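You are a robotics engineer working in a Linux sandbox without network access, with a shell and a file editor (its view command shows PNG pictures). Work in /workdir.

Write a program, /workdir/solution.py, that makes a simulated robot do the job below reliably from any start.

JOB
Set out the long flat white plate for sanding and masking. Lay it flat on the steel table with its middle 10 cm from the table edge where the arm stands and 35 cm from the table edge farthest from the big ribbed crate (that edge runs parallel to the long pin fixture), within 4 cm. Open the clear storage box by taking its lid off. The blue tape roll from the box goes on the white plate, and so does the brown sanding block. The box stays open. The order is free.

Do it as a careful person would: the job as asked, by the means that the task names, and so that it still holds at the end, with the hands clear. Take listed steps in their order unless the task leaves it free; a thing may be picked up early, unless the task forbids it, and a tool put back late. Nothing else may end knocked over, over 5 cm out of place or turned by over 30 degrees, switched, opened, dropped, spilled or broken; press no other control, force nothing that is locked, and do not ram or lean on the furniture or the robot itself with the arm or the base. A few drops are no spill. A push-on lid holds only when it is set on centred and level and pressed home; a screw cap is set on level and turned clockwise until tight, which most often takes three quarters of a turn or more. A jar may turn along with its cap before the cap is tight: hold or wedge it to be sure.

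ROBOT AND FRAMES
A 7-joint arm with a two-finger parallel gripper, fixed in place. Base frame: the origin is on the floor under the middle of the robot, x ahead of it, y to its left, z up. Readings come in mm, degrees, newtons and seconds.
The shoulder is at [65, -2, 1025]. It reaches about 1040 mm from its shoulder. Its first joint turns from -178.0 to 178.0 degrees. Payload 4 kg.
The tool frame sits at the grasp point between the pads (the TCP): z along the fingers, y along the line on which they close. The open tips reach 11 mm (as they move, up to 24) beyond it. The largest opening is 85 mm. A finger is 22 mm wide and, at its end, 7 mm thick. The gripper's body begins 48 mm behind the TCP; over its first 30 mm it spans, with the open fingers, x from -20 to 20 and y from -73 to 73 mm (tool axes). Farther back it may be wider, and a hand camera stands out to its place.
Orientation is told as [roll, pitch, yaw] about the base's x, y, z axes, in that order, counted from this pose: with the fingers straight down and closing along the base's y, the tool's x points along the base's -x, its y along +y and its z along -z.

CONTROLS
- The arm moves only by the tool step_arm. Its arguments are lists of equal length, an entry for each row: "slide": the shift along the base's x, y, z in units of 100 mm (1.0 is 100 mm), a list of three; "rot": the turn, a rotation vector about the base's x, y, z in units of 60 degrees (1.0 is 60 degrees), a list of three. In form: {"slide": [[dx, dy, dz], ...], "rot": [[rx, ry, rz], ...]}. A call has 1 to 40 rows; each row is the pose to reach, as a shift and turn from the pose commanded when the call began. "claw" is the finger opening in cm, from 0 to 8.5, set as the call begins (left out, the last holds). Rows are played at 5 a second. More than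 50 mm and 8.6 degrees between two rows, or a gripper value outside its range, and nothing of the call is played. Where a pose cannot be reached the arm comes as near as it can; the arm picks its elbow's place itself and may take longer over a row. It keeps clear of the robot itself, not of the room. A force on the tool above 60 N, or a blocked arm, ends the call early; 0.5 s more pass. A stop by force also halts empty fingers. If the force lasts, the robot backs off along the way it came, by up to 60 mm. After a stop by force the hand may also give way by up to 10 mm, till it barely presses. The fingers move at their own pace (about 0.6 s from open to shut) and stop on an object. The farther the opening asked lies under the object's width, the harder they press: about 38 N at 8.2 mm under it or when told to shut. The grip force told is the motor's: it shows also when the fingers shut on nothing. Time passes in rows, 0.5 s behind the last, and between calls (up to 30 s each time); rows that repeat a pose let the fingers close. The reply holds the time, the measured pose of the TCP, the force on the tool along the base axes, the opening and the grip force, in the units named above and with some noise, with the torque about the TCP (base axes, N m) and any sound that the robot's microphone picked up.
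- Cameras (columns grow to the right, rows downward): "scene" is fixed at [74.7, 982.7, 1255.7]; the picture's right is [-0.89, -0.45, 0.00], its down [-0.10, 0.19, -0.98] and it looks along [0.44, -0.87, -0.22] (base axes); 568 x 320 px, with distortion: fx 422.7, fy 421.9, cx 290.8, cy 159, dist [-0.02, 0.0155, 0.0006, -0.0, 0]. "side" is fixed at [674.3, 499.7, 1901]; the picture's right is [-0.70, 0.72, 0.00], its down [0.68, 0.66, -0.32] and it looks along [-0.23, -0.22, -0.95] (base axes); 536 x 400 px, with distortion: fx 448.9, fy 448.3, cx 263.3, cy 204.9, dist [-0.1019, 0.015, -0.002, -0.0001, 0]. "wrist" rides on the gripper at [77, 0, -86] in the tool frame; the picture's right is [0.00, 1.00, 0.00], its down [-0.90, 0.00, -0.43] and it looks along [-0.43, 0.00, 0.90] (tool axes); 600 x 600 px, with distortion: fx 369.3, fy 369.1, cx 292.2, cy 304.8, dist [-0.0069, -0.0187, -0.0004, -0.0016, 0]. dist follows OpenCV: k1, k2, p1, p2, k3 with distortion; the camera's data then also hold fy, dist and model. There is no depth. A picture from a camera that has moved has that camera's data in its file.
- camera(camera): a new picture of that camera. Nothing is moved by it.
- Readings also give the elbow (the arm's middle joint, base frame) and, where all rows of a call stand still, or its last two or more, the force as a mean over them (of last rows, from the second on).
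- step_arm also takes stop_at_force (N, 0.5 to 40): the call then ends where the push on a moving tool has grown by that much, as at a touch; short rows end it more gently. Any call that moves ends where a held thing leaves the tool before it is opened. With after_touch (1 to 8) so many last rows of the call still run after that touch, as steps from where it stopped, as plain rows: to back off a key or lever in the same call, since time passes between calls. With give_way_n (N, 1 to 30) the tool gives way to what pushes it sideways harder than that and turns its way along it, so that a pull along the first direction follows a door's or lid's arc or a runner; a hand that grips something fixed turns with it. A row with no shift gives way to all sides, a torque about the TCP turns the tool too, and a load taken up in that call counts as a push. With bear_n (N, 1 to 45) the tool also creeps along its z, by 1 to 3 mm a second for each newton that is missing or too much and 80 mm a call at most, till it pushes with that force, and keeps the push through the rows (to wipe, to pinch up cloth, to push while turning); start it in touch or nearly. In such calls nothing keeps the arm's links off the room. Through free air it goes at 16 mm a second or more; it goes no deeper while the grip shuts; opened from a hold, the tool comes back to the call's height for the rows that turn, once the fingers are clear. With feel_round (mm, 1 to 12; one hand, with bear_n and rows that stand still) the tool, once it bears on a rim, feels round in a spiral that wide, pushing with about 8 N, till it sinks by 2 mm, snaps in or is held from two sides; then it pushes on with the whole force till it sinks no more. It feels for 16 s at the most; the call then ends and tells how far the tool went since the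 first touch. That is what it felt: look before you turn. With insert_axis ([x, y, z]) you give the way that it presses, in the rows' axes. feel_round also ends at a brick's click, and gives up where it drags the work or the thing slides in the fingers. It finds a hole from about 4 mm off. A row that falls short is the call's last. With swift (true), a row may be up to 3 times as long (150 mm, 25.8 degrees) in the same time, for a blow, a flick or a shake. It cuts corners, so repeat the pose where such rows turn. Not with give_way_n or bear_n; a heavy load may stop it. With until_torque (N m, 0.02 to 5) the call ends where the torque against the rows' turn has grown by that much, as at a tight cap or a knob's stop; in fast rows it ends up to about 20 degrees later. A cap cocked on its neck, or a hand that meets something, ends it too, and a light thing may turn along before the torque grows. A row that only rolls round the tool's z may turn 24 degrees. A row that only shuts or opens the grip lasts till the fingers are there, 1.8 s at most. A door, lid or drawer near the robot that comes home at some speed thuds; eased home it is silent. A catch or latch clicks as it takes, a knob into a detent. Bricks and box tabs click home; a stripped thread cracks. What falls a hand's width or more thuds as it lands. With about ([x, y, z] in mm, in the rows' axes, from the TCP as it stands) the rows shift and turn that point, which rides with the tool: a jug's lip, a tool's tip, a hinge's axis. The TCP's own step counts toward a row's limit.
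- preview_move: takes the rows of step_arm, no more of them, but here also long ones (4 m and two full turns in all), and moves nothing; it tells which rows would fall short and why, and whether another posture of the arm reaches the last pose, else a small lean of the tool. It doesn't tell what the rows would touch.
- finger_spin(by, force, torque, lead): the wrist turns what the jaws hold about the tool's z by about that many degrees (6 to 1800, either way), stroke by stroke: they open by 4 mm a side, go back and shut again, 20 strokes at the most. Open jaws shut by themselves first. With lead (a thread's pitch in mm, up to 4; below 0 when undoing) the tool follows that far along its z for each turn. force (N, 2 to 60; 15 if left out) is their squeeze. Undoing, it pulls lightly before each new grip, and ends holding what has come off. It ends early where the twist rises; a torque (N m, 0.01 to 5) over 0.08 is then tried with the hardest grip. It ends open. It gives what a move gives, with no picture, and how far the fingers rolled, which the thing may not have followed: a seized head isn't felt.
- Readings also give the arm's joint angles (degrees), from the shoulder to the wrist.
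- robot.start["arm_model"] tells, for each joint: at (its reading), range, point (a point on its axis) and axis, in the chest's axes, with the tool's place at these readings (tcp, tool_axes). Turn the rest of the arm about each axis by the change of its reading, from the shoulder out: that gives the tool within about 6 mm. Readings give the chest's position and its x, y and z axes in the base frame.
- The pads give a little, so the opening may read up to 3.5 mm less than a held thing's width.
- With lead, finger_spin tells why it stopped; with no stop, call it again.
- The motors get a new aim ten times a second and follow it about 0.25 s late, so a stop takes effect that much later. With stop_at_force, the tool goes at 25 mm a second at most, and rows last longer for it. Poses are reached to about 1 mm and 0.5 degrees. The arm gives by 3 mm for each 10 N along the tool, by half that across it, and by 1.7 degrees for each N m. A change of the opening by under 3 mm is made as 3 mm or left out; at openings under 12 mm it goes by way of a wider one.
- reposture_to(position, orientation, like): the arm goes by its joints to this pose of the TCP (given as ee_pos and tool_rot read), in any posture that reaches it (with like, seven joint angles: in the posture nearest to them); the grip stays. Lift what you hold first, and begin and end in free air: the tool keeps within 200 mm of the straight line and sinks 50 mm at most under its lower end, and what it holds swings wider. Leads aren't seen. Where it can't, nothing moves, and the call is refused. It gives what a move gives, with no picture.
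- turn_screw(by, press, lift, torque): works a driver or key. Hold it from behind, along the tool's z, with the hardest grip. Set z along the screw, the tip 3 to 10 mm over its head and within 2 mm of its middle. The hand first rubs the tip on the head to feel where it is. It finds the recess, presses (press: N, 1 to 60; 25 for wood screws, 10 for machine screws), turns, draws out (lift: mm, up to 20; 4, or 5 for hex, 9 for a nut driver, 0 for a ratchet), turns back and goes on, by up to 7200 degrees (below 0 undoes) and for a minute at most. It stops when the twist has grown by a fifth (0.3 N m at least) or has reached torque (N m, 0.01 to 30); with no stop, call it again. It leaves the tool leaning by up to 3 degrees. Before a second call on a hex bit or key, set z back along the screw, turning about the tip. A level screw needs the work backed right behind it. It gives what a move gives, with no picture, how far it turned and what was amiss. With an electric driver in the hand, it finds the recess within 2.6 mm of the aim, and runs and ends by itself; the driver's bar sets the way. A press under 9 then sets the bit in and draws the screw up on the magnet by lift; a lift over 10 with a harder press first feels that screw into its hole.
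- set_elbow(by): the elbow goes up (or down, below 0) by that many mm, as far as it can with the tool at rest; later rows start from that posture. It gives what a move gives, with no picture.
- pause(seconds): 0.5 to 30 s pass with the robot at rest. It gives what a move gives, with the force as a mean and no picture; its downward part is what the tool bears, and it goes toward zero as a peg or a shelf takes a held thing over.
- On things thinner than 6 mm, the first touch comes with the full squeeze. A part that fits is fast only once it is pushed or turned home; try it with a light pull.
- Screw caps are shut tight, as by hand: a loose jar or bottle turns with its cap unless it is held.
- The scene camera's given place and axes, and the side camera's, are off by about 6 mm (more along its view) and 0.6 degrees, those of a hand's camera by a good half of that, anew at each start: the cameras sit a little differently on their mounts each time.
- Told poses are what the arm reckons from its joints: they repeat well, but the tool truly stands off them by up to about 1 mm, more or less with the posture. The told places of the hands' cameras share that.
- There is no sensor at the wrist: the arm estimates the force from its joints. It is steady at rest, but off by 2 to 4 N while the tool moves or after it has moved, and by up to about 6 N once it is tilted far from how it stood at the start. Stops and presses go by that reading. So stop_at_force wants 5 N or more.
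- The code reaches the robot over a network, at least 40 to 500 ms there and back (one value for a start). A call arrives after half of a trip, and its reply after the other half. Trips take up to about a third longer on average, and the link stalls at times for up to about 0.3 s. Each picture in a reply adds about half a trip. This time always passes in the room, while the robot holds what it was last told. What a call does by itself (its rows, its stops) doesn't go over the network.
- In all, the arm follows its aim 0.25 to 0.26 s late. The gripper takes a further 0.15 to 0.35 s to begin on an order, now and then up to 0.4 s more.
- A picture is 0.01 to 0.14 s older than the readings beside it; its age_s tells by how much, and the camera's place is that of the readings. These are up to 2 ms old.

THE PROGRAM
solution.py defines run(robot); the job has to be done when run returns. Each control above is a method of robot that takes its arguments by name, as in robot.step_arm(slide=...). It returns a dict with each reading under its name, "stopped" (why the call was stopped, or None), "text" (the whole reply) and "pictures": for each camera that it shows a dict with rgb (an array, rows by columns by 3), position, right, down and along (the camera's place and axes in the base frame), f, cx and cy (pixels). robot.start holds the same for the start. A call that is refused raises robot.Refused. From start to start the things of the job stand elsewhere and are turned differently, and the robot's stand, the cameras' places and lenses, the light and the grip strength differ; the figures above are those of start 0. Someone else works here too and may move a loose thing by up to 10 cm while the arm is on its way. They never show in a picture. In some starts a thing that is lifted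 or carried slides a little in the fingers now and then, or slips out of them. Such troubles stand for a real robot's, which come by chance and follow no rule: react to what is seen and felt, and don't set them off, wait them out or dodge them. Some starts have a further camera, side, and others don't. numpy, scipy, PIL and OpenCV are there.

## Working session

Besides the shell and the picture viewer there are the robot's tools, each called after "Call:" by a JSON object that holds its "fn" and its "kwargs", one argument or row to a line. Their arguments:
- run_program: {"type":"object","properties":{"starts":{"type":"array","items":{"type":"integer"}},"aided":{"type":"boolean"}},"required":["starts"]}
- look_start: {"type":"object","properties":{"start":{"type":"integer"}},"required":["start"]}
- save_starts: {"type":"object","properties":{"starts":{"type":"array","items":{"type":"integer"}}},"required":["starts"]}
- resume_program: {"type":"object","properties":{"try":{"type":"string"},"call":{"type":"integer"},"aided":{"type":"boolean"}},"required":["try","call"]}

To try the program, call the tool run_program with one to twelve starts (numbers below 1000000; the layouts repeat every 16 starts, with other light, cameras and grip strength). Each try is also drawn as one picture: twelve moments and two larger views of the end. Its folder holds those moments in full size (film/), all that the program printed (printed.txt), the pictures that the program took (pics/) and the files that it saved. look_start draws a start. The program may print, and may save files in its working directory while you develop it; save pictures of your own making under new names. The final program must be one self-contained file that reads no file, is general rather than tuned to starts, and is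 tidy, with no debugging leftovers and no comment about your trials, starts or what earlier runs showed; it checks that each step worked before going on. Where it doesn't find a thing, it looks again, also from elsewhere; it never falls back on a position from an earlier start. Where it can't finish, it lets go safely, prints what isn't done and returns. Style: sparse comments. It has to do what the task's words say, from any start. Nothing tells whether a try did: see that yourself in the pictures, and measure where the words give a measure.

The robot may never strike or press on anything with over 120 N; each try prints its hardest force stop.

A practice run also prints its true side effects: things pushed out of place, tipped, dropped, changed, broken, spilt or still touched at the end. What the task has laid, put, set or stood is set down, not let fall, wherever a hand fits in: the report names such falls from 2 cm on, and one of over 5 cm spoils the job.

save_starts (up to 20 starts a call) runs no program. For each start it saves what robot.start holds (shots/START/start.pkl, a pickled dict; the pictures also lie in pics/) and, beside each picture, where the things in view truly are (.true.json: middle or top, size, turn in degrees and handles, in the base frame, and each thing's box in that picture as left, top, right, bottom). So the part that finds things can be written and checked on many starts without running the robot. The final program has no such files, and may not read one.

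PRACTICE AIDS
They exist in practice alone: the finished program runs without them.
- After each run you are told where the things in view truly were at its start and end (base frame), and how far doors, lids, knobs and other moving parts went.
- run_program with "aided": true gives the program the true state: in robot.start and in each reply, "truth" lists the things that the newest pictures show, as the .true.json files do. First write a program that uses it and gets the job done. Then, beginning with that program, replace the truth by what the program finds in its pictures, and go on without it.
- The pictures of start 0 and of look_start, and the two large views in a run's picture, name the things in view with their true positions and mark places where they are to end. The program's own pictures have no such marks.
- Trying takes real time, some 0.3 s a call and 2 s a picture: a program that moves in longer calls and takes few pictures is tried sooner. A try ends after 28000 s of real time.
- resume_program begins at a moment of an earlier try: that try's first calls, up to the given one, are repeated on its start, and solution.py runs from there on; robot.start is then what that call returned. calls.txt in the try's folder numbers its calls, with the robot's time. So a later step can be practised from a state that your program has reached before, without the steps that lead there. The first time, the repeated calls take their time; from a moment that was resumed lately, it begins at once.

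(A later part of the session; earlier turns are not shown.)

View /workdir/runs/072_start560005/film.png

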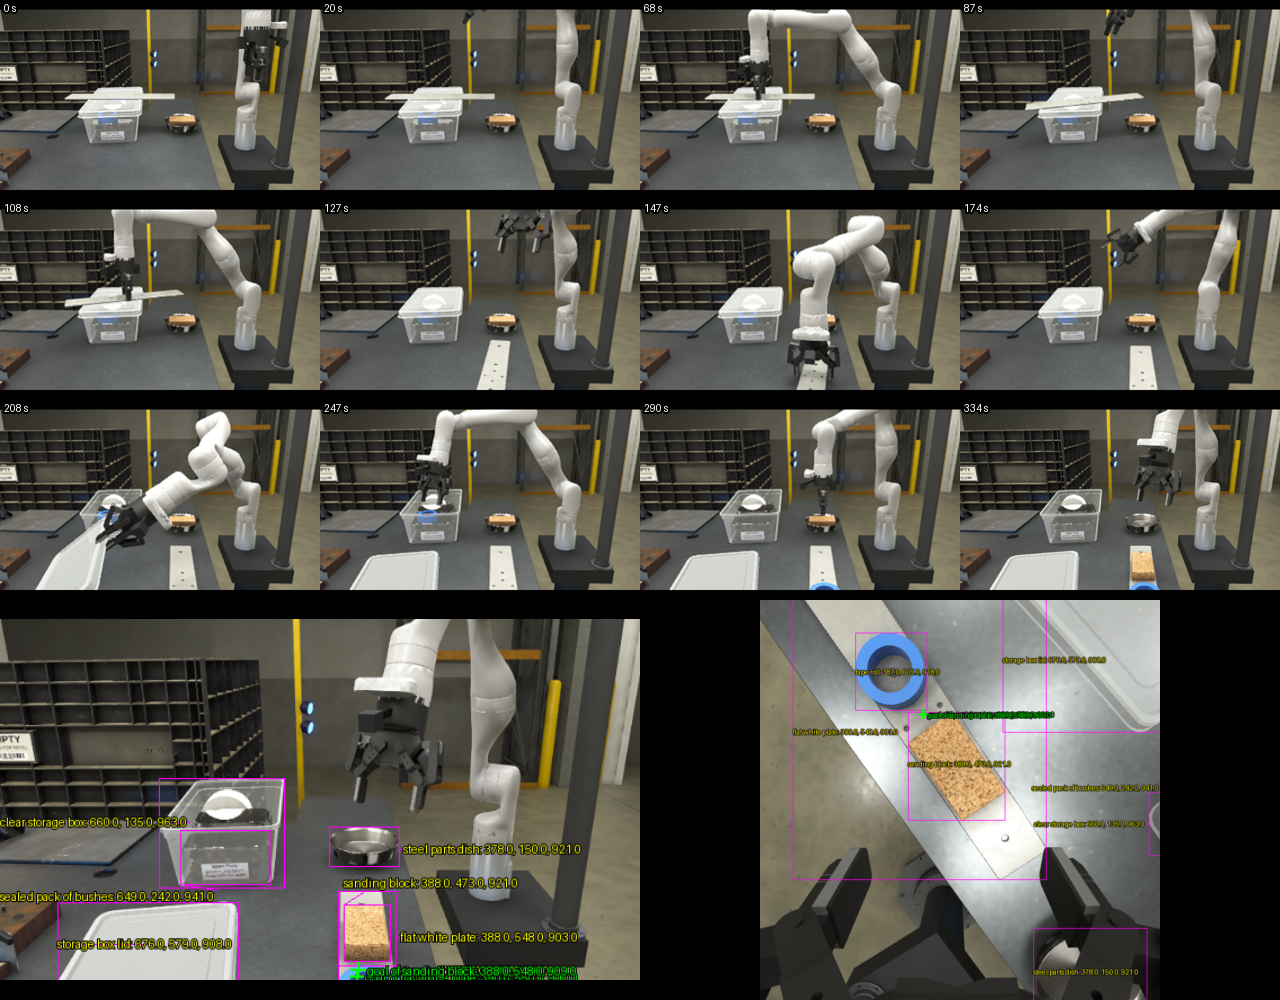

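View /workdir/runs/072_start560000/film.png

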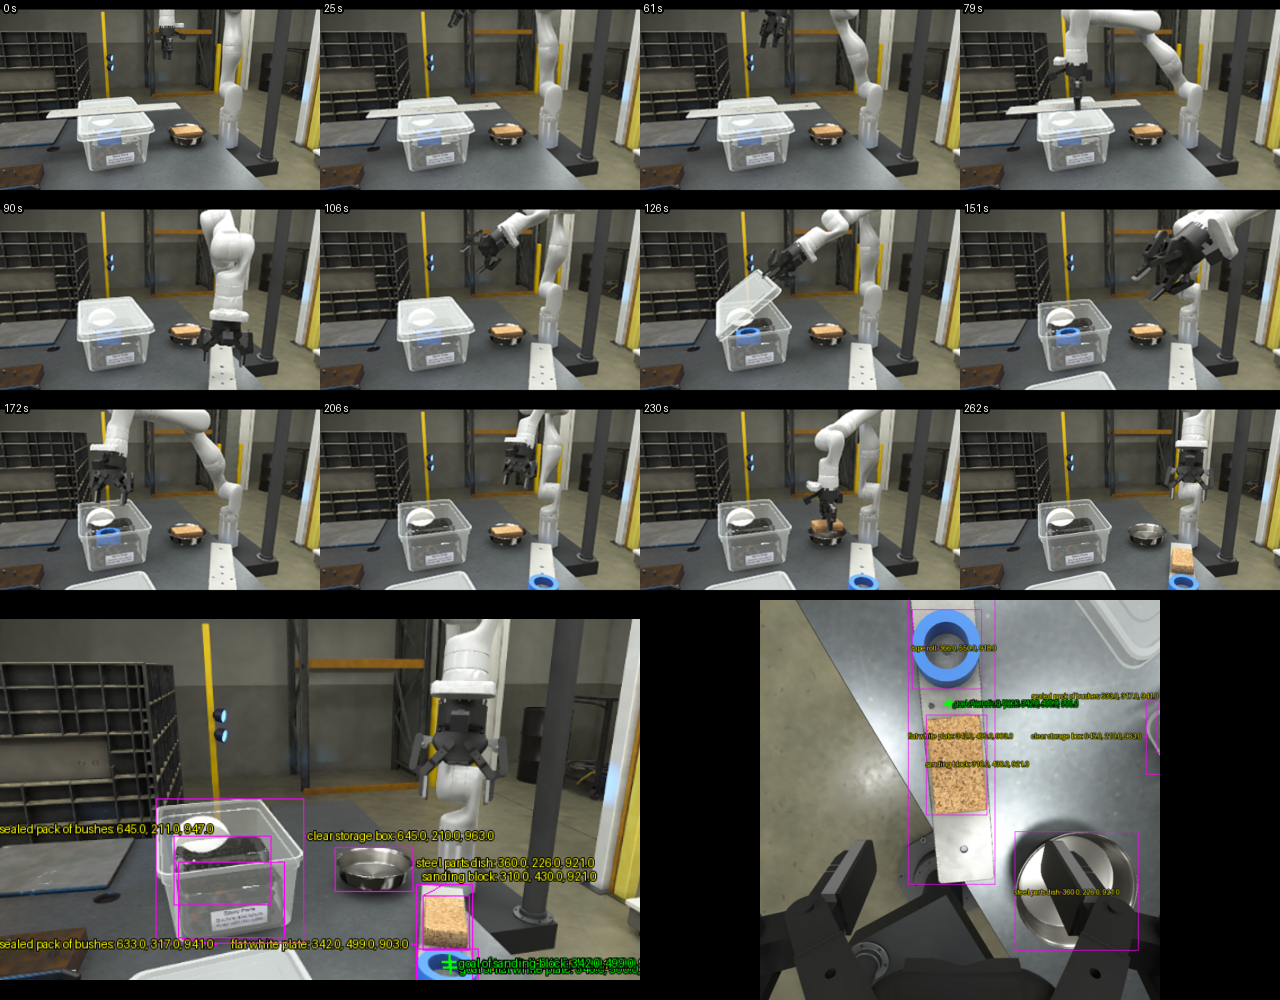

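View /workdir/runs/073_start560014/film.png

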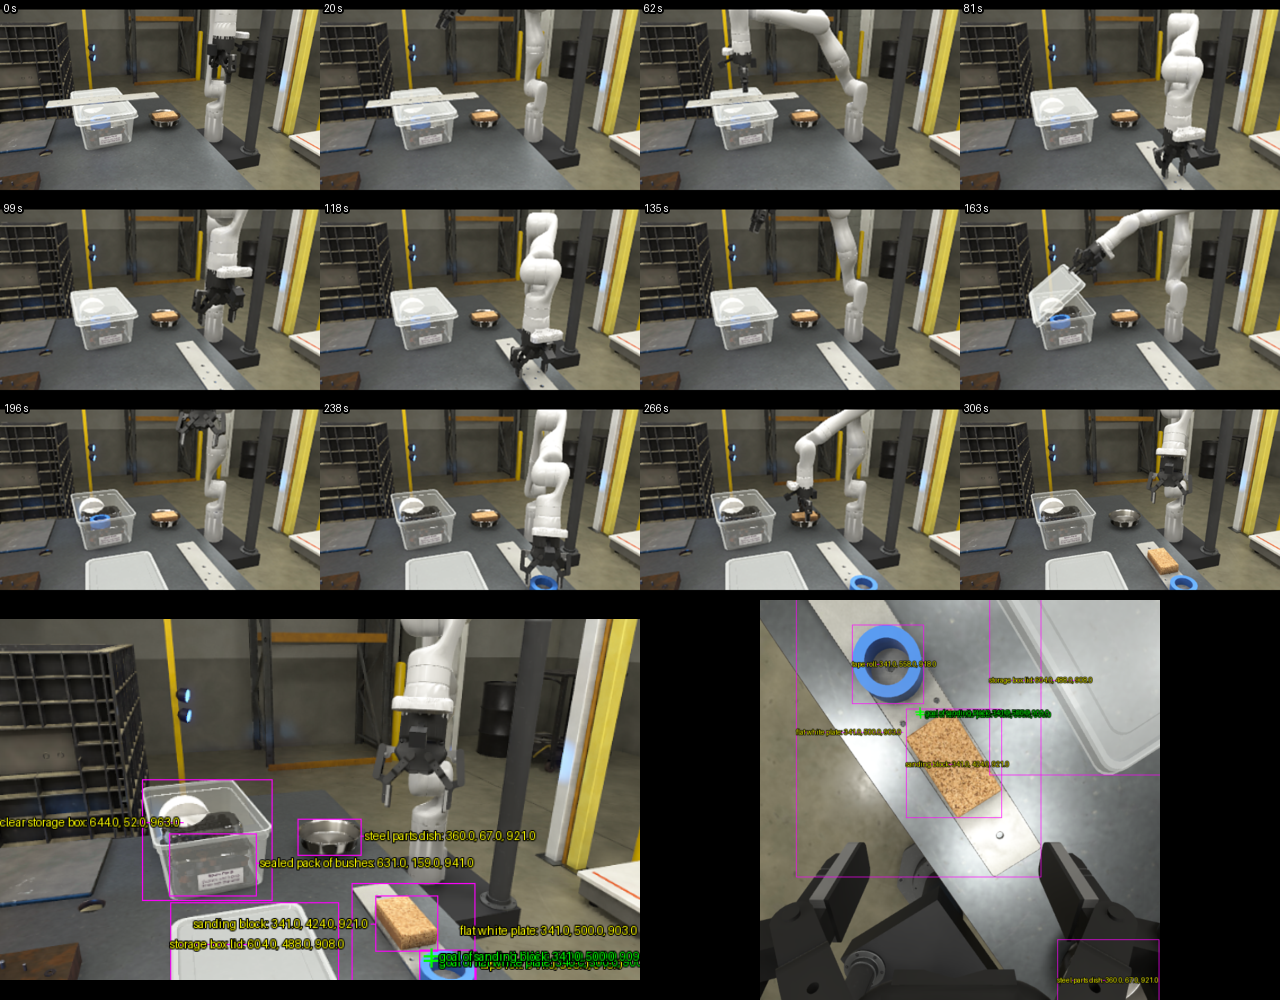

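Call:
{"fn": "run_program", "kwargs": {
  "starts": [520007]
}}

```text
start 520007: the program ran to its end; ended at 354 s after 146 calls; force stops 0; side effects: none; picture: runs/074_start520007/film.png
truly, at the start (base frame, mm): flat white plate middle [567.0, 180.0, 1038.0], turned 180.0 degrees; bare table strip top [370.0, 345.0, 900.0], turned 180.0 degrees; clear storage box middle [589.0, 185.0, 963.0], turned -174.0 degrees; tape roll middle [598.0, 293.0, 990.0], turned 180.0 degrees; sanding block middle [307.0, 200.0, 933.0], turned 180.0 degrees; storage box lid middle [589.0, 185.0, 1026.0], turned -174.0 degrees; steel parts dish middle [307.0, 200.0, 921.0], turned 180.0 degrees; label roll middle [623.0, 104.0, 960.0], turned -174.0 degrees; sealed pack of bushes middle [589.0, 185.0, 947.0], turned -174.0 degrees; sealed pack of bushes middle [578.0, 292.0, 941.0], turned -174.0 degrees
truly, at the end (base frame, mm): flat white plate middle [341.0, 600.0, 903.0], turned -90.0 degrees; bare table strip top [370.0, 345.0, 900.0], turned 180.0 degrees; clear storage box middle [590.0, 185.0, 963.0], turned -174.0 degrees; tape roll middle [343.0, 656.0, 918.0], turned -170.0 degrees; sanding block middle [343.0, 524.0, 921.0], turned -90.0 degrees; steel parts dish middle [307.0, 200.0, 921.0], turned 180.0 degrees; sealed pack of bushes middle [578.0, 292.0, 941.0], turned -174.0 degrees; storage box lid middle [600.0, 626.0, 908.0], turned -170.0 degrees; sealed pack of bushes middle [590.0, 185.0, 947.0], turned -174.0 degrees
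Done.
```

Call:
{"fn": "run_program", "kwargs": {
  "starts": [611207,622311,633418,644529,655636,666743,677850,688957,699064,710171,721278,732389]
}}

```text
start 611207: the program ran to its end; ended at 244 s after 122 calls; force stops 0; side effects: none; picture: runs/075_start611207/film.png
truly, at the start (base frame, mm): flat white plate middle [567.0, 180.0, 1038.0], turned 180.0 degrees; bare table strip top [370.0, 345.0, 900.0], turned 180.0 degrees; clear storage box middle [589.0, 185.0, 963.0], turned -174.0 degrees; tape roll middle [598.0, 293.0, 990.0], turned 180.0 degrees; sanding block middle [307.0, 200.0, 933.0], turned 180.0 degrees; steel parts dish middle [307.0, 200.0, 921.0], turned 180.0 degrees; storage box lid middle [589.0, 185.0, 1026.0], turned -174.0 degrees; sealed pack of bushes middle [589.0, 185.0, 947.0], turned -174.0 degrees; sealed pack of bushes middle [578.0, 292.0, 941.0], turned -174.0 degrees; label roll middle [623.0, 104.0, 960.0], turned -174.0 degrees
truly, at the end (base frame, mm): flat white plate middle [344.0, 604.0, 903.0], turned -90.0 degrees; bare table strip top [370.0, 345.0, 900.0], turned 180.0 degrees; clear storage box middle [590.0, 185.0, 963.0], turned -174.0 degrees; tape roll middle [345.0, 661.0, 918.0], turned -174.0 degrees; sanding block middle [345.0, 530.0, 921.0], turned -90.0 degrees; steel parts dish middle [307.0, 200.0, 921.0], turned -180.0 degrees; sealed pack of bushes middle [578.0, 292.0, 941.0], turned -174.0 degrees; storage box lid middle [601.0, 625.0, 908.0], turned -170.0 degrees; sealed pack of bushes middle [590.0, 185.0, 947.0], turned -174.0 degrees
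Done.

start 622311: the program ran to its end; ended at 413 s after 223 calls; force stops 0; side effects: none; picture: runs/075_start622311/film.png
truly, at the start (base frame, mm): flat white plate middle [567.0, 180.0, 1038.0], turned 180.0 degrees; bare table strip top [370.0, 345.0, 900.0], turned 180.0 degrees; clear storage box middle [589.0, 185.0, 963.0], turned -174.0 degrees; tape roll middle [598.0, 293.0, 990.0], turned 180.0 degrees; sanding block middle [307.0, 200.0, 933.0], turned 180.0 degrees; steel parts dish middle [307.0, 200.0, 921.0], turned 180.0 degrees; storage box lid middle [589.0, 185.0, 1026.0], turned -174.0 degrees; sealed pack of bushes middle [578.0, 292.0, 941.0], turned -174.0 degrees; sealed pack of bushes middle [589.0, 185.0, 947.0], turned -174.0 degrees; label roll middle [623.0, 104.0, 960.0], turned -174.0 degrees
truly, at the end (base frame, mm): flat white plate middle [342.0, 604.0, 903.0], turned -90.0 degrees; bare table strip top [370.0, 345.0, 900.0], turned 180.0 degrees; clear storage box middle [590.0, 185.0, 963.0], turned -174.0 degrees; tape roll middle [342.0, 662.0, 918.0], turned -170.0 degrees; sanding block middle [344.0, 530.0, 921.0], turned -89.0 degrees; steel parts dish middle [300.0, 207.0, 921.0], turned 167.0 degrees; sealed pack of bushes middle [578.0, 292.0, 941.0], turned -174.0 degrees; storage box lid middle [617.0, 636.0, 908.0], turned -169.0 degrees; sealed pack of bushes middle [590.0, 185.0, 947.0], turned -174.0 degrees
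Interrupted: stopped in row 17: the held thing left the tool; the commanded pose is now the measured one
Interrupted: stopped in row 5: the held thing left the tool; the commanded pose is now the measured one
Interrupted: stopped in row 3: the held thing left the tool; the commanded pose is now the measured one
Interrupted: stopped in row 8: the held thing left the tool; the commanded pose is now the measured one
Done.

start 633418: the program ran to its end; ended at 253 s after 122 calls; force stops 0; side effects: none; picture: runs/075_start633418/film.png
truly, at the start (base frame, mm): flat white plate middle [738.0, 130.0, 1038.0], turned 180.0 degrees; bare table strip top [420.0, 295.0, 900.0], turned 180.0 degrees; clear storage box middle [760.0, 135.0, 963.0], turned -174.0 degrees; tape roll middle [769.0, 243.0, 990.0], turned 180.0 degrees; sanding block middle [478.0, 150.0, 933.0], turned 180.0 degrees; steel parts dish middle [478.0, 150.0, 921.0], turned 180.0 degrees; storage box lid middle [760.0, 135.0, 1026.0], turned -174.0 degrees
truly, at the end (base frame, mm): flat white plate middle [392.0, 549.0, 903.0], turned -90.0 degrees; bare table strip top [420.0, 295.0, 900.0], turned 180.0 degrees; clear storage box middle [761.0, 135.0, 963.0], turned -174.0 degrees; tape roll middle [392.0, 606.0, 918.0], turned -173.0 degrees; sanding block middle [392.0, 474.0, 921.0], turned -90.0 degrees; steel parts dish middle [478.0, 150.0, 921.0], turned 180.0 degrees; storage box lid middle [650.0, 568.0, 908.0], turned -180.0 degrees
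Done.

start 644529: the program ran to its end; ended at 356 s after 179 calls; force stops 0; side effects: none; picture: runs/075_start644529/film.png
truly, at the start (base frame, mm): flat white plate middle [620.0, 232.0, 1038.0], turned 180.0 degrees; bare table strip top [370.0, 295.0, 900.0], turned 180.0 degrees; clear storage box middle [642.0, 237.0, 963.0], turned -174.0 degrees; tape roll middle [651.0, 345.0, 990.0], turned 180.0 degrees; sanding block middle [360.0, 252.0, 933.0], turned 180.0 degrees; steel parts dish middle [360.0, 252.0, 921.0], turned 180.0 degrees
truly, at the end (base frame, mm): flat white plate middle [341.0, 553.0, 903.0], turned -59.0 degrees; bare table strip top [370.0, 295.0, 900.0], turned 180.0 degrees; clear storage box middle [643.0, 237.0, 963.0], turned -174.0 degrees; tape roll middle [310.0, 604.0, 918.0], turned -177.0 degrees; sanding block middle [378.0, 491.0, 921.0], turned -59.0 degrees; steel parts dish middle [360.0, 252.0, 921.0], turned -180.0 degrees; sealed pack of bushes middle [631.0, 343.0, 941.0], turned -174.0 degrees; storage box lid middle [564.0, 651.0, 908.0], turned -170.0 degrees; sealed pack of bushes middle [643.0, 237.0, 947.0], turned -174.0 degrees
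Interrupted: stopped in row 14: the held thing left the tool; the commanded pose is now the measured one
Done.

start 655636: the program ran to its end; ended at 264 s after 122 calls; force stops 0; side effects: none; picture: runs/075_start655636/film.png
truly, at the start (base frame, mm): flat white plate middle [620.0, 55.0, 1038.0], turned 180.0 degrees; bare table strip top [370.0, 295.0, 900.0], turned 180.0 degrees; clear storage box middle [642.0, 60.0, 963.0], turned -174.0 degrees; tape roll middle [651.0, 168.0, 990.0], turned 180.0 degrees; sanding block middle [360.0, 75.0, 933.0], turned 180.0 degrees; steel parts dish middle [360.0, 75.0, 921.0], turned 180.0 degrees
truly, at the end (base frame, mm): flat white plate middle [342.0, 548.0, 903.0], turned -90.0 degrees; bare table strip top [370.0, 295.0, 900.0], turned 180.0 degrees; clear storage box middle [643.0, 60.0, 963.0], turned -174.0 degrees; tape roll middle [343.0, 606.0, 918.0], turned -171.0 degrees; sanding block middle [343.0, 473.0, 921.0], turned -90.0 degrees; storage box lid middle [658.0, 500.0, 908.0], turned -180.0 degrees; steel parts dish middle [360.0, 75.0, 921.0], turned 180.0 degrees; sealed pack of bushes middle [631.0, 167.0, 941.0], turned -174.0 degrees
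Done.

start 666743: the program ran to its end; ended at 256 s after 122 calls; force stops 0; side effects: none; picture: runs/075_start666743/film.png
truly, at the start (base frame, mm): flat white plate middle [567.0, 180.0, 1038.0], turned 180.0 degrees; bare table strip top [370.0, 345.0, 900.0], turned 180.0 degrees; clear storage box middle [589.0, 185.0, 963.0], turned -174.0 degrees; tape roll middle [598.0, 293.0, 990.0], turned 180.0 degrees; sanding block middle [307.0, 200.0, 933.0], turned 180.0 degrees; storage box lid middle [589.0, 185.0, 1026.0], turned -174.0 degrees; sealed pack of bushes middle [589.0, 185.0, 947.0], turned -174.0 degrees; steel parts dish middle [307.0, 200.0, 921.0], turned 180.0 degrees; label roll middle [623.0, 104.0, 960.0], turned -174.0 degrees; sealed pack of bushes middle [578.0, 292.0, 941.0], turned -174.0 degrees
truly, at the end (base frame, mm): flat white plate middle [342.0, 598.0, 903.0], turned -91.0 degrees; bare table strip top [370.0, 345.0, 900.0], turned 180.0 degrees; clear storage box middle [590.0, 185.0, 963.0], turned -174.0 degrees; tape roll middle [343.0, 656.0, 918.0], turned -169.0 degrees; sanding block middle [342.0, 524.0, 921.0], turned -91.0 degrees; steel parts dish middle [307.0, 200.0, 921.0], turned 180.0 degrees; sealed pack of bushes middle [578.0, 291.0, 941.0], turned -174.0 degrees; storage box lid middle [626.0, 632.0, 908.0], turned -170.0 degrees; sealed pack of bushes middle [590.0, 185.0, 947.0], turned -174.0 degrees
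Done.

start 677850: the program ran to its end; ended at 297 s after 122 calls; force stops 0; side effects: none; picture: runs/075_start677850/film.png
truly, at the start (base frame, mm): flat white plate middle [738.0, 130.0, 1038.0], turned 180.0 degrees; bare table strip top [420.0, 295.0, 900.0], turned 180.0 degrees; clear storage box middle [760.0, 135.0, 963.0], turned -174.0 degrees; tape roll middle [769.0, 243.0, 990.0], turned 180.0 degrees; sanding block middle [478.0, 150.0, 933.0], turned 180.0 degrees; steel parts dish middle [478.0, 150.0, 921.0], turned 180.0 degrees; storage box lid middle [760.0, 135.0, 1026.0], turned -174.0 degrees
truly, at the end (base frame, mm): flat white plate middle [389.0, 545.0, 903.0], turned -90.0 degrees; bare table strip top [420.0, 295.0, 900.0], turned 180.0 degrees; clear storage box middle [758.0, 133.0, 963.0], turned -175.0 degrees; tape roll middle [390.0, 602.0, 918.0], turned -176.0 degrees; sanding block middle [387.0, 467.0, 921.0], turned -90.0 degrees; steel parts dish middle [478.0, 150.0, 921.0], turned 180.0 degrees; storage box lid middle [675.0, 562.0, 908.0], turned -171.0 degrees
Done.

start 688957: the program ran to its end; ended at 368 s after 167 calls; force stops 0; side effects: none; picture: runs/075_start688957/film.png
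truly, at the start (base frame, mm): flat white plate middle [620.0, 189.0, 1038.0], turned 180.0 degrees; bare table strip top [370.0, 295.0, 900.0], turned 180.0 degrees; clear storage box middle [642.0, 194.0, 963.0], turned -174.0 degrees; tape roll middle [651.0, 302.0, 990.0], turned 180.0 degrees; sanding block middle [360.0, 209.0, 933.0], turned 180.0 degrees; steel parts dish middle [360.0, 209.0, 921.0], turned 180.0 degrees; storage box lid middle [642.0, 194.0, 1026.0], turned -174.0 degrees; sealed pack of bushes middle [642.0, 194.0, 947.0], turned -174.0 degrees; label roll middle [676.0, 113.0, 960.0], turned -174.0 degrees; sealed pack of bushes middle [631.0, 301.0, 941.0], turned -174.0 degrees
truly, at the end (base frame, mm): flat white plate middle [340.0, 545.0, 903.0], turned -90.0 degrees; bare table strip top [370.0, 295.0, 900.0], turned 180.0 degrees; clear storage box middle [645.0, 194.0, 963.0], turned -174.0 degrees; tape roll middle [340.0, 600.0, 918.0], turned -179.0 degrees; sanding block middle [339.0, 468.0, 921.0], turned -90.0 degrees; steel parts dish middle [360.0, 208.0, 921.0], turned 180.0 degrees; sealed pack of bushes middle [633.0, 301.0, 941.0], turned -174.0 degrees; storage box lid middle [592.0, 628.0, 908.0], turned -169.0 degrees; sealed pack of bushes middle [645.0, 194.0, 947.0], turned -174.0 degrees
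Interrupted: stopped in row 14: the held thing left the tool; the commanded pose is now the measured one
Done.

start 699064: the program ran to its end; ended at 253 s after 128 calls; force stops 0; side effects: none; picture: runs/075_start699064/film.png
truly, at the start (base frame, mm): flat white plate middle [670.0, 61.0, 1038.0], turned 180.0 degrees; bare table strip top [420.0, 295.0, 900.0], turned 180.0 degrees; clear storage box middle [692.0, 66.0, 963.0], turned -174.0 degrees; tape roll middle [701.0, 174.0, 990.0], turned 180.0 degrees; sanding block middle [410.0, 81.0, 933.0], turned 180.0 degrees; steel parts dish middle [410.0, 81.0, 921.0], turned 180.0 degrees
truly, at the end (base frame, mm): flat white plate middle [391.0, 548.0, 903.0], turned -90.0 degrees; bare table strip top [420.0, 295.0, 900.0], turned 180.0 degrees; clear storage box middle [693.0, 66.0, 963.0], turned -174.0 degrees; tape roll middle [391.0, 606.0, 918.0], turned -175.0 degrees; sanding block middle [391.0, 472.0, 921.0], turned -90.0 degrees; steel parts dish middle [410.0, 81.0, 921.0], turned 180.0 degrees; storage box lid middle [707.0, 511.0, 908.0], turned 180.0 degrees; sealed pack of bushes middle [681.0, 173.0, 941.0], turned -174.0 degrees
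Done.

start 710171: the program ran to its end; ended at 255 s after 122 calls; force stops 0; side effects: none; picture: runs/075_start710171/film.png
truly, at the start (base frame, mm): flat white plate middle [671.0, 80.0, 1038.0], turned 180.0 degrees; bare table strip top [370.0, 245.0, 900.0], turned 180.0 degrees; clear storage box middle [693.0, 85.0, 963.0], turned -174.0 degrees; tape roll middle [702.0, 193.0, 990.0], turned 180.0 degrees; sanding block middle [411.0, 100.0, 933.0], turned 180.0 degrees; steel parts dish middle [411.0, 100.0, 921.0], turned 180.0 degrees; storage box lid middle [693.0, 85.0, 1026.0], turned -174.0 degrees; sealed pack of bushes middle [693.0, 85.0, 947.0], turned -174.0 degrees; label roll middle [727.0, 4.0, 960.0], turned -174.0 degrees; sealed pack of bushes middle [682.0, 192.0, 941.0], turned -174.0 degrees
truly, at the end (base frame, mm): flat white plate middle [340.0, 498.0, 903.0], turned -90.0 degrees; bare table strip top [370.0, 245.0, 900.0], turned 180.0 degrees; clear storage box middle [694.0, 85.0, 963.0], turned -174.0 degrees; tape roll middle [340.0, 555.0, 918.0], turned -173.0 degrees; sanding block middle [340.0, 421.0, 921.0], turned -90.0 degrees; steel parts dish middle [411.0, 100.0, 921.0], turned 180.0 degrees; storage box lid middle [604.0, 517.0, 908.0], turned 180.0 degrees; sealed pack of bushes middle [682.0, 192.0, 941.0], turned -174.0 degrees
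Done.

start 721278: the program ran to its end; ended at 332 s after 143 calls; force stops 0; side effects: none; picture: runs/075_start721278/film.png
truly, at the start (base frame, mm): flat white plate middle [620.0, 47.0, 1038.0], turned 180.0 degrees; bare table strip top [370.0, 245.0, 900.0], turned 180.0 degrees; clear storage box middle [642.0, 52.0, 963.0], turned -174.0 degrees; tape roll middle [651.0, 160.0, 990.0], turned 180.0 degrees; sanding block middle [360.0, 67.0, 933.0], turned 180.0 degrees; steel parts dish middle [360.0, 67.0, 921.0], turned 180.0 degrees; sealed pack of bushes middle [631.0, 159.0, 941.0], turned -174.0 degrees; storage box lid middle [642.0, 52.0, 1026.0], turned -174.0 degrees; sealed pack of bushes middle [642.0, 52.0, 947.0], turned -174.0 degrees
truly, at the end (base frame, mm): flat white plate middle [345.0, 501.0, 903.0], turned -90.0 degrees; bare table strip top [370.0, 245.0, 900.0], turned 180.0 degrees; clear storage box middle [642.0, 52.0, 963.0], turned -174.0 degrees; tape roll middle [346.0, 559.0, 918.0], turned -174.0 degrees; sanding block middle [347.0, 428.0, 921.0], turned -89.0 degrees; steel parts dish middle [360.0, 67.0, 921.0], turned 180.0 degrees; storage box lid middle [665.0, 494.0, 908.0], turned -180.0 degrees; sealed pack of bushes middle [631.0, 159.0, 941.0], turned -174.0 degrees
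Interrupted: the sanding block did not come to rest in its place
Done.

start 732389: the program ran to its end; ended at 380 s after 188 calls; force stops 0; side effects: none; picture: runs/075_start732389/film.png
truly, at the start (base frame, mm): flat white plate middle [638.0, 130.0, 1038.0], turned -180.0 degrees; bare table strip top [420.0, 295.0, 900.0], turned 180.0 degrees; clear storage box middle [660.0, 135.0, 963.0], turned -174.0 degrees; tape roll middle [669.0, 244.0, 990.0], turned -180.0 degrees; sanding block middle [378.0, 150.0, 933.0], turned -180.0 degrees; steel parts dish middle [378.0, 150.0, 921.0], turned -180.0 degrees; storage box lid middle [660.0, 135.0, 1026.0], turned -174.0 degrees; label roll middle [694.0, 54.0, 960.0], turned -174.0 degrees; sealed pack of bushes middle [660.0, 135.0, 947.0], turned -174.0 degrees
truly, at the end (base frame, mm): flat white plate middle [388.0, 550.0, 903.0], turned -89.0 degrees; bare table strip top [420.0, 295.0, 900.0], turned 180.0 degrees; clear storage box middle [661.0, 135.0, 963.0], turned -174.0 degrees; tape roll middle [387.0, 609.0, 918.0], turned -174.0 degrees; sanding block middle [387.0, 475.0, 921.0], turned -89.0 degrees; steel parts dish middle [378.0, 150.0, 921.0], turned -180.0 degrees; sealed pack of bushes middle [649.0, 242.0, 941.0], turned -174.0 degrees; storage box lid middle [676.0, 577.0, 908.0], turned -170.0 degrees
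Interrupted: stopped in row 6: the held thing left the tool; the commanded pose is now the measured one
Interrupted: stopped in row 2: the held thing left the tool; the commanded pose is now the measured one
Interrupted: stopped in row 19: the held thing left the tool; the commanded pose is now the measured one
Done.
```

View /workdir/runs/075_start622311/film.png

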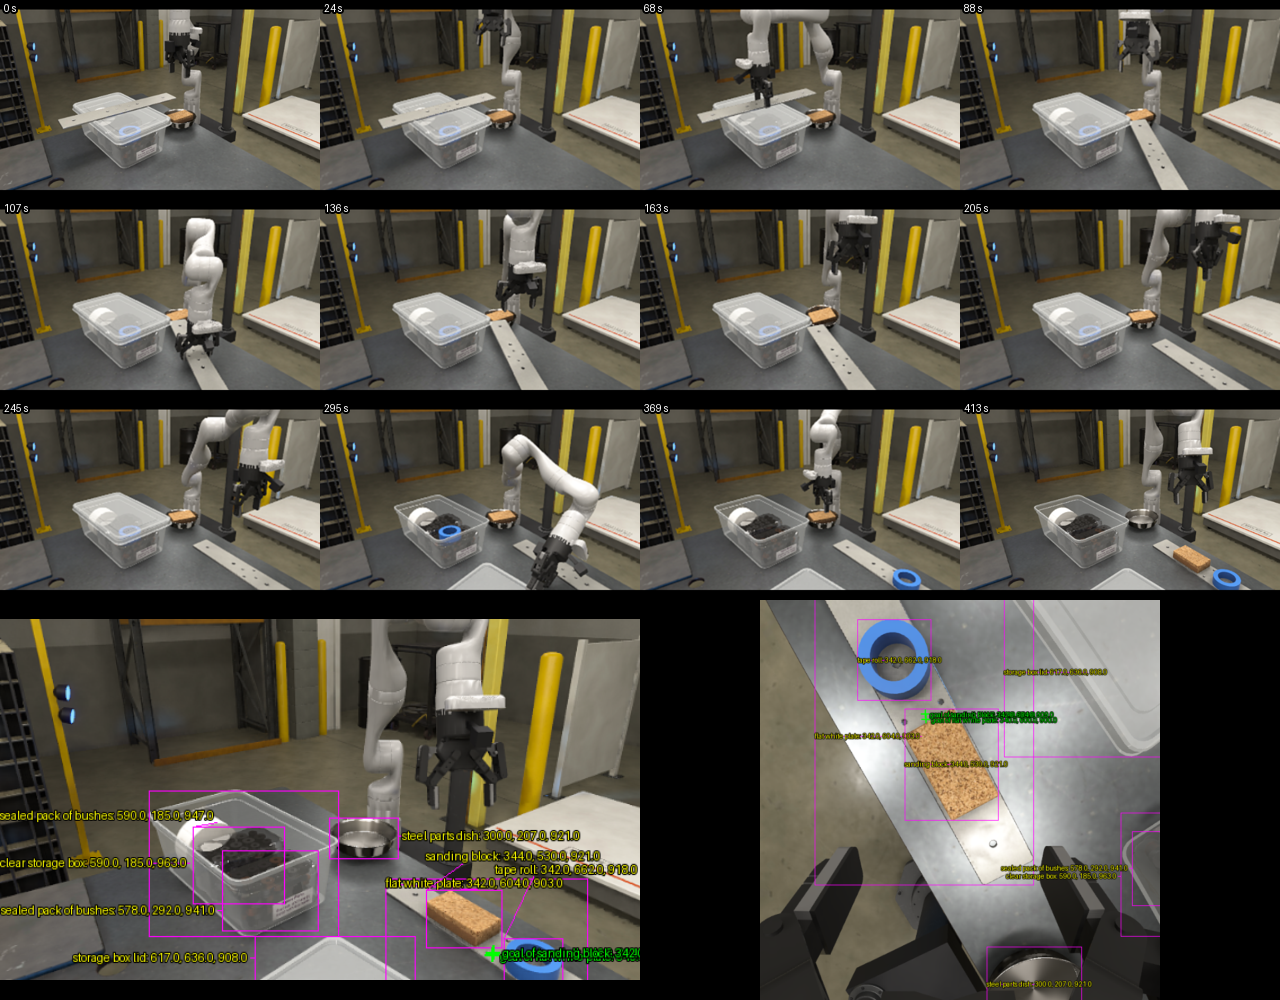

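View /workdir/runs/075_start721278/film.png

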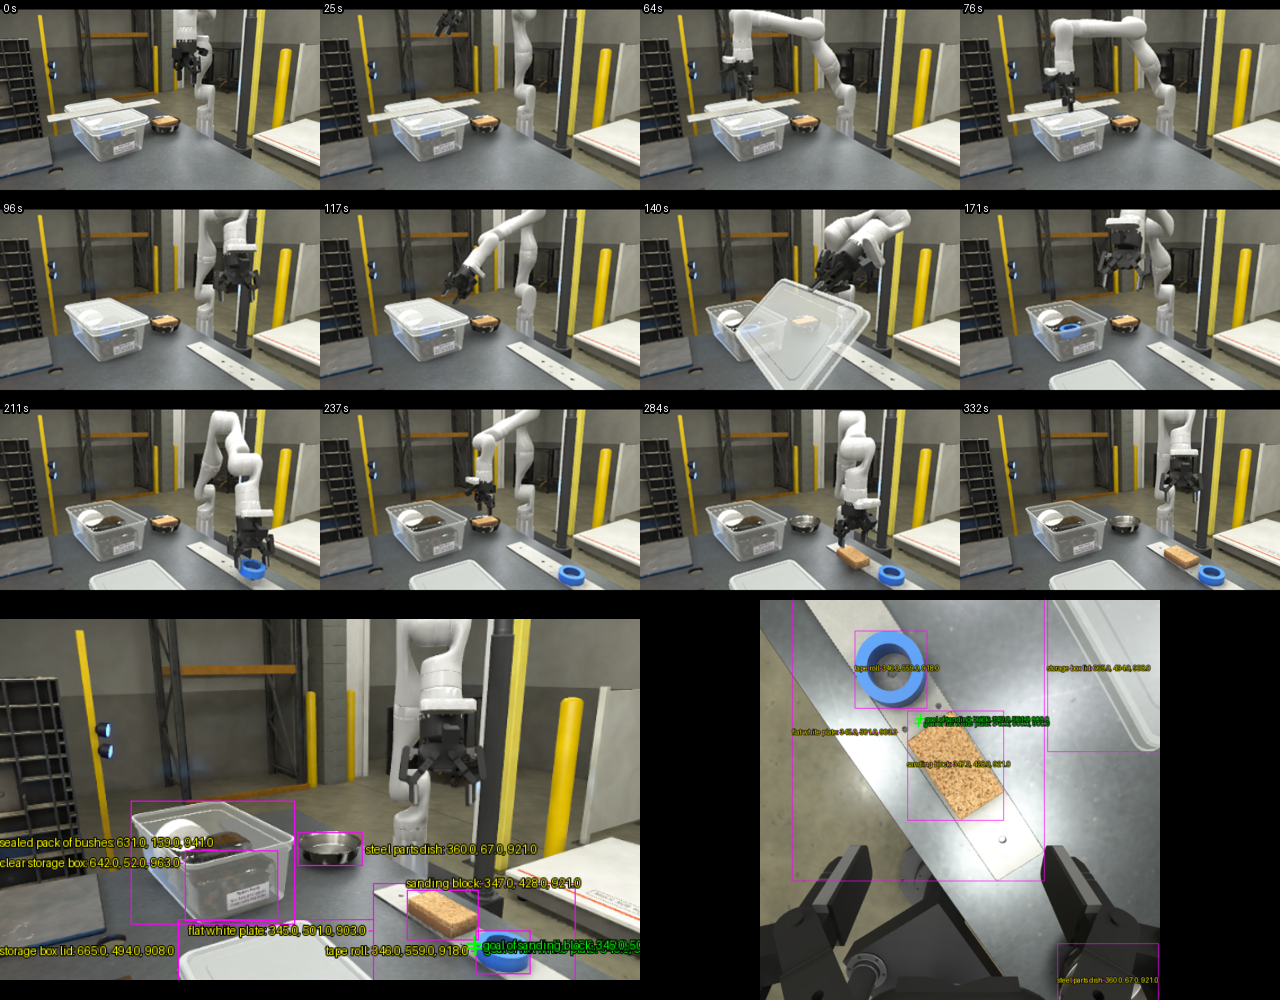

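View /workdir/runs/075_start644529/film.png

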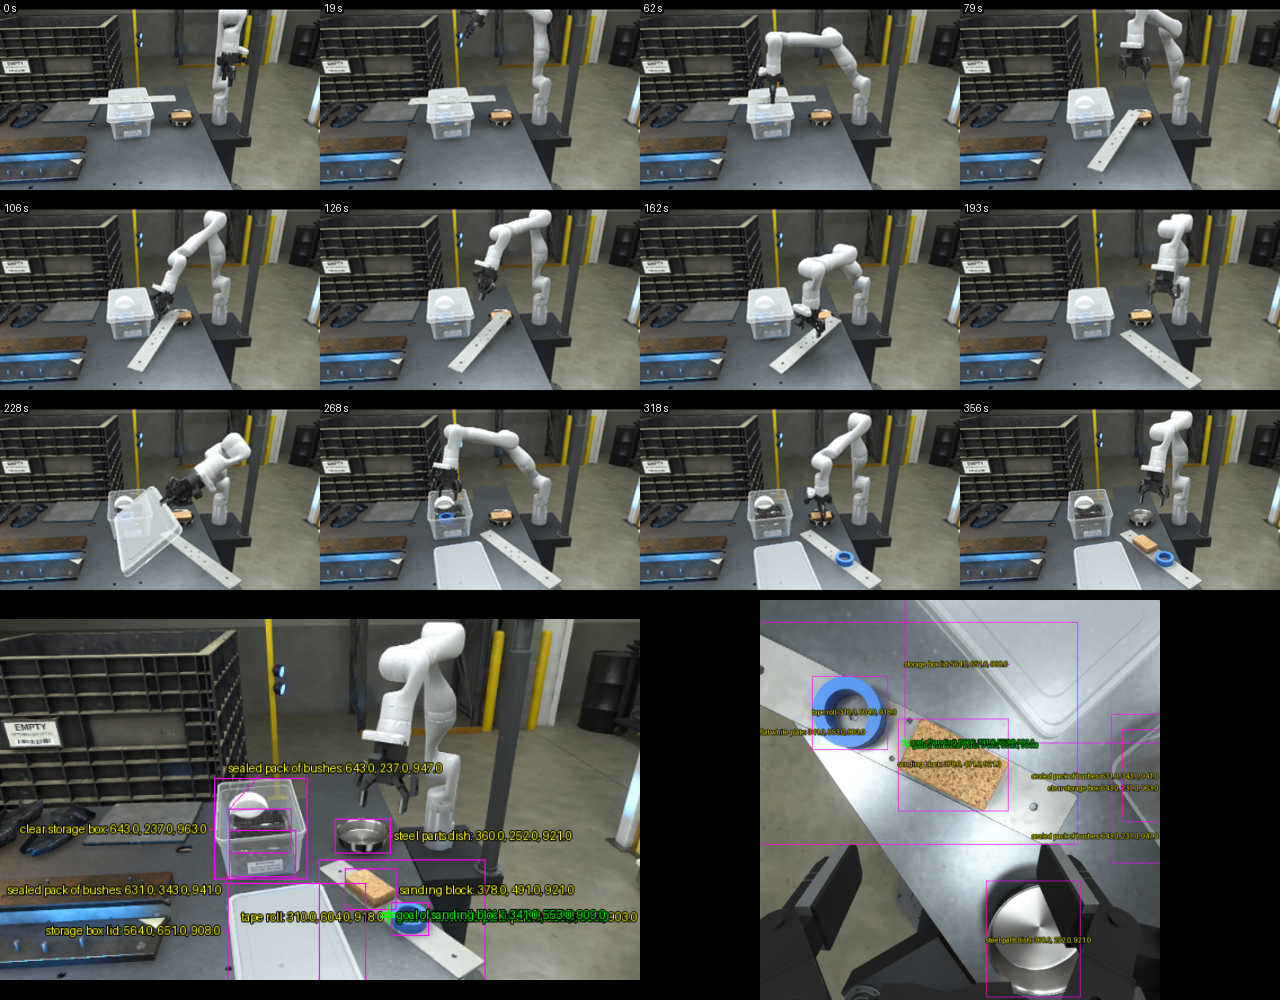

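View /workdir/runs/075_start688957/film.png

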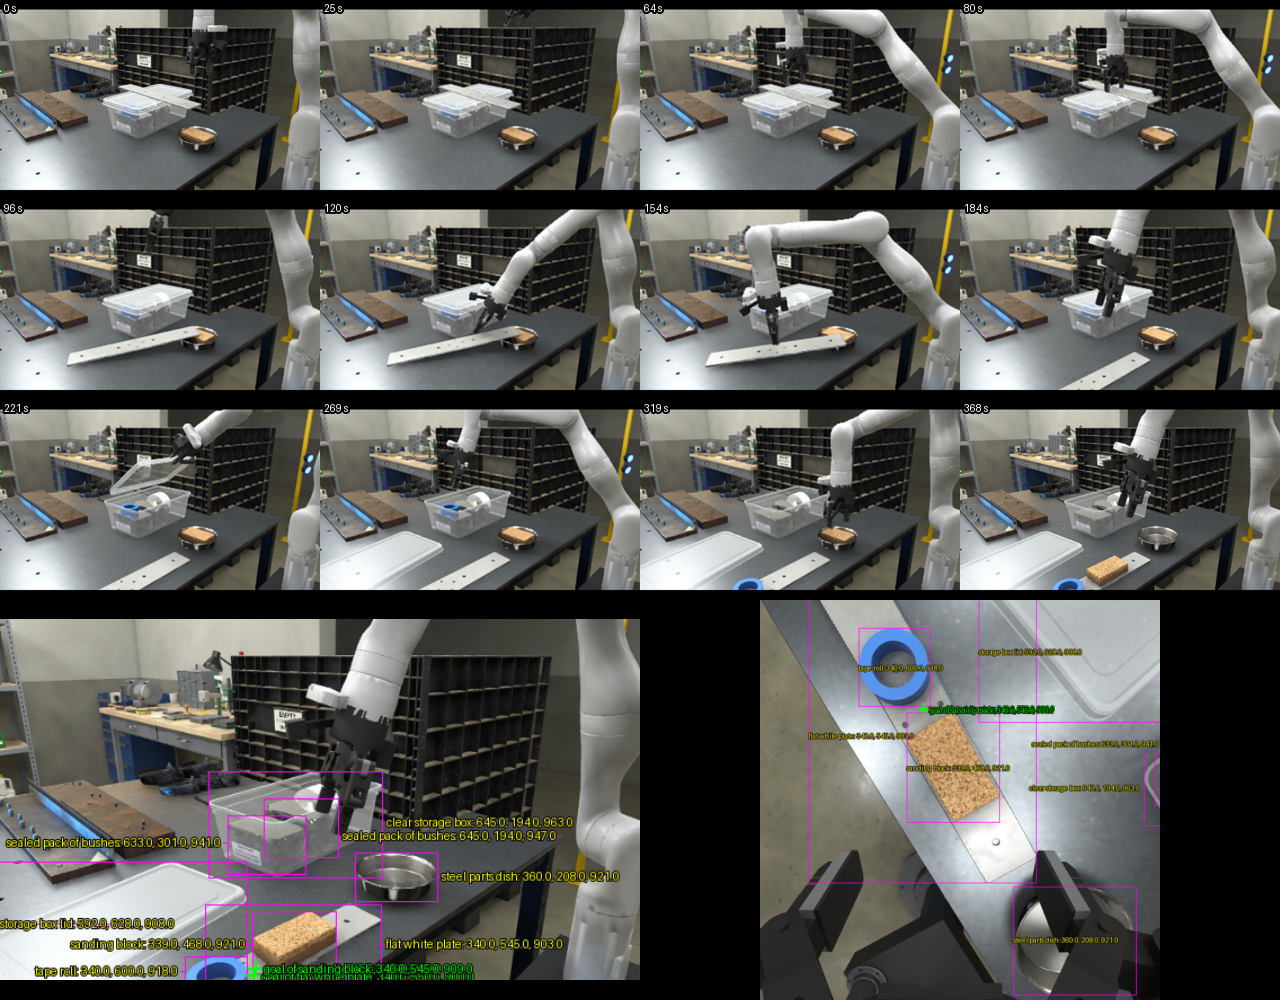

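View /workdir/runs/075_start732389/film.png

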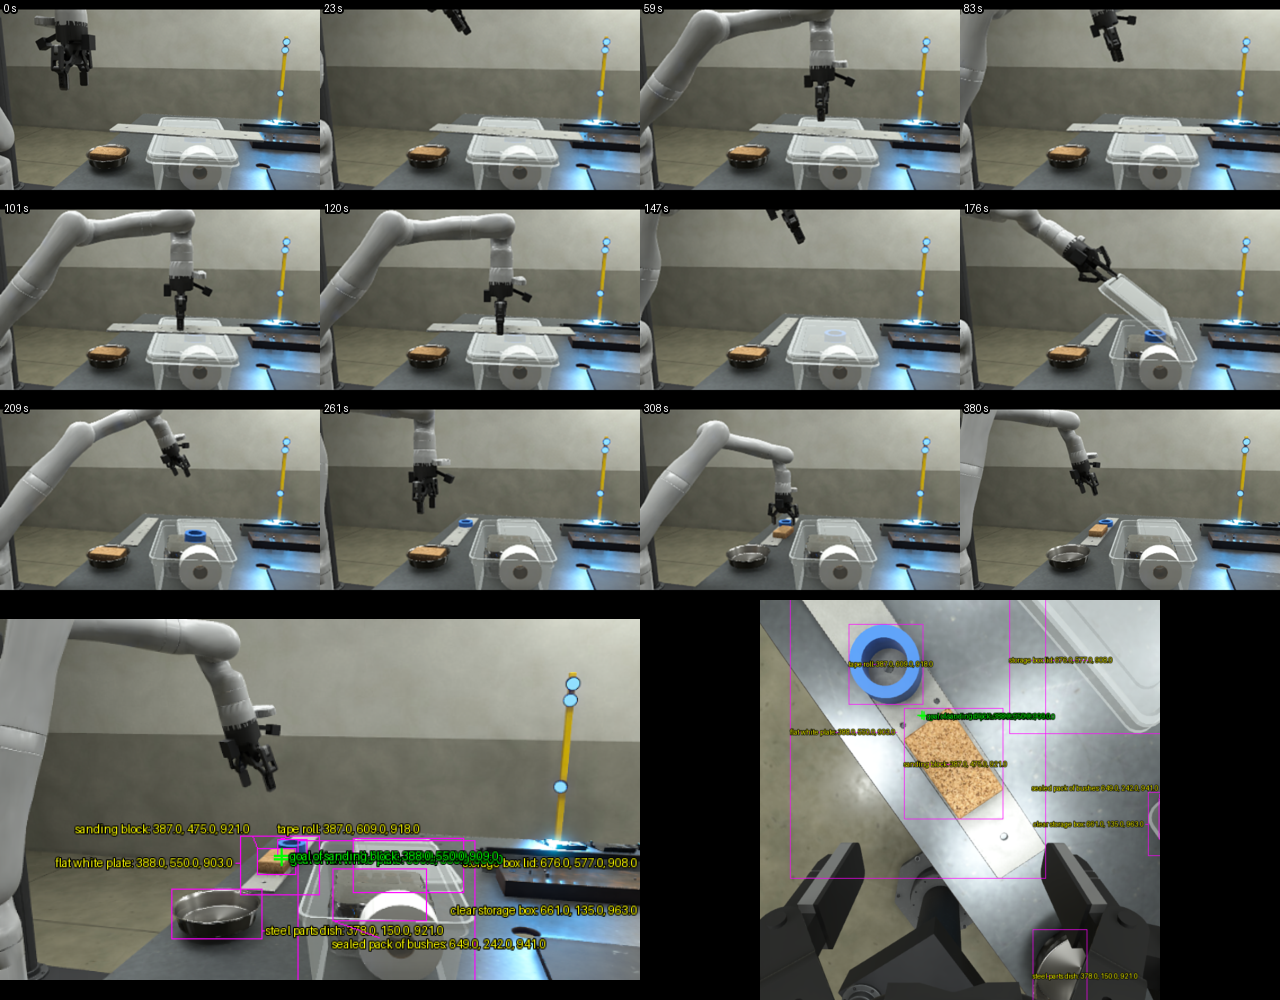

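```bash
cd /workdir/runs/075_start721278 && ls && wc -l calls.txt && sed -n 88,112p calls.txt | cut -c1-220
```

```text
calls.txt
film
film.png
pics
printed.txt
solution.py
143 calls.txt
88 222.0 s camera
89 226.4 s step_arm
90 227.8 s pause
91 228.2 s camera
92 231.6 s step_arm
93 236.8 s step_arm
94 238.2 s pause
95 238.6 s camera
96 241.0 s step_arm
97 243.7 s step_arm
98 245.1 s pause
99 245.5 s camera
100 248.1 s step_arm
101 250.3 s step_arm
102 251.6 s step_arm
103 257.0 s step_arm
104 258.4 s step_arm
105 259.9 s step_arm
106 262.2 s step_arm
107 264.7 s step_arm
108 267.1 s step_arm
109 270.0 s reposture_to
110 272.2 s step_arm
111 273.6 s pause
112 274.0 s camera
```

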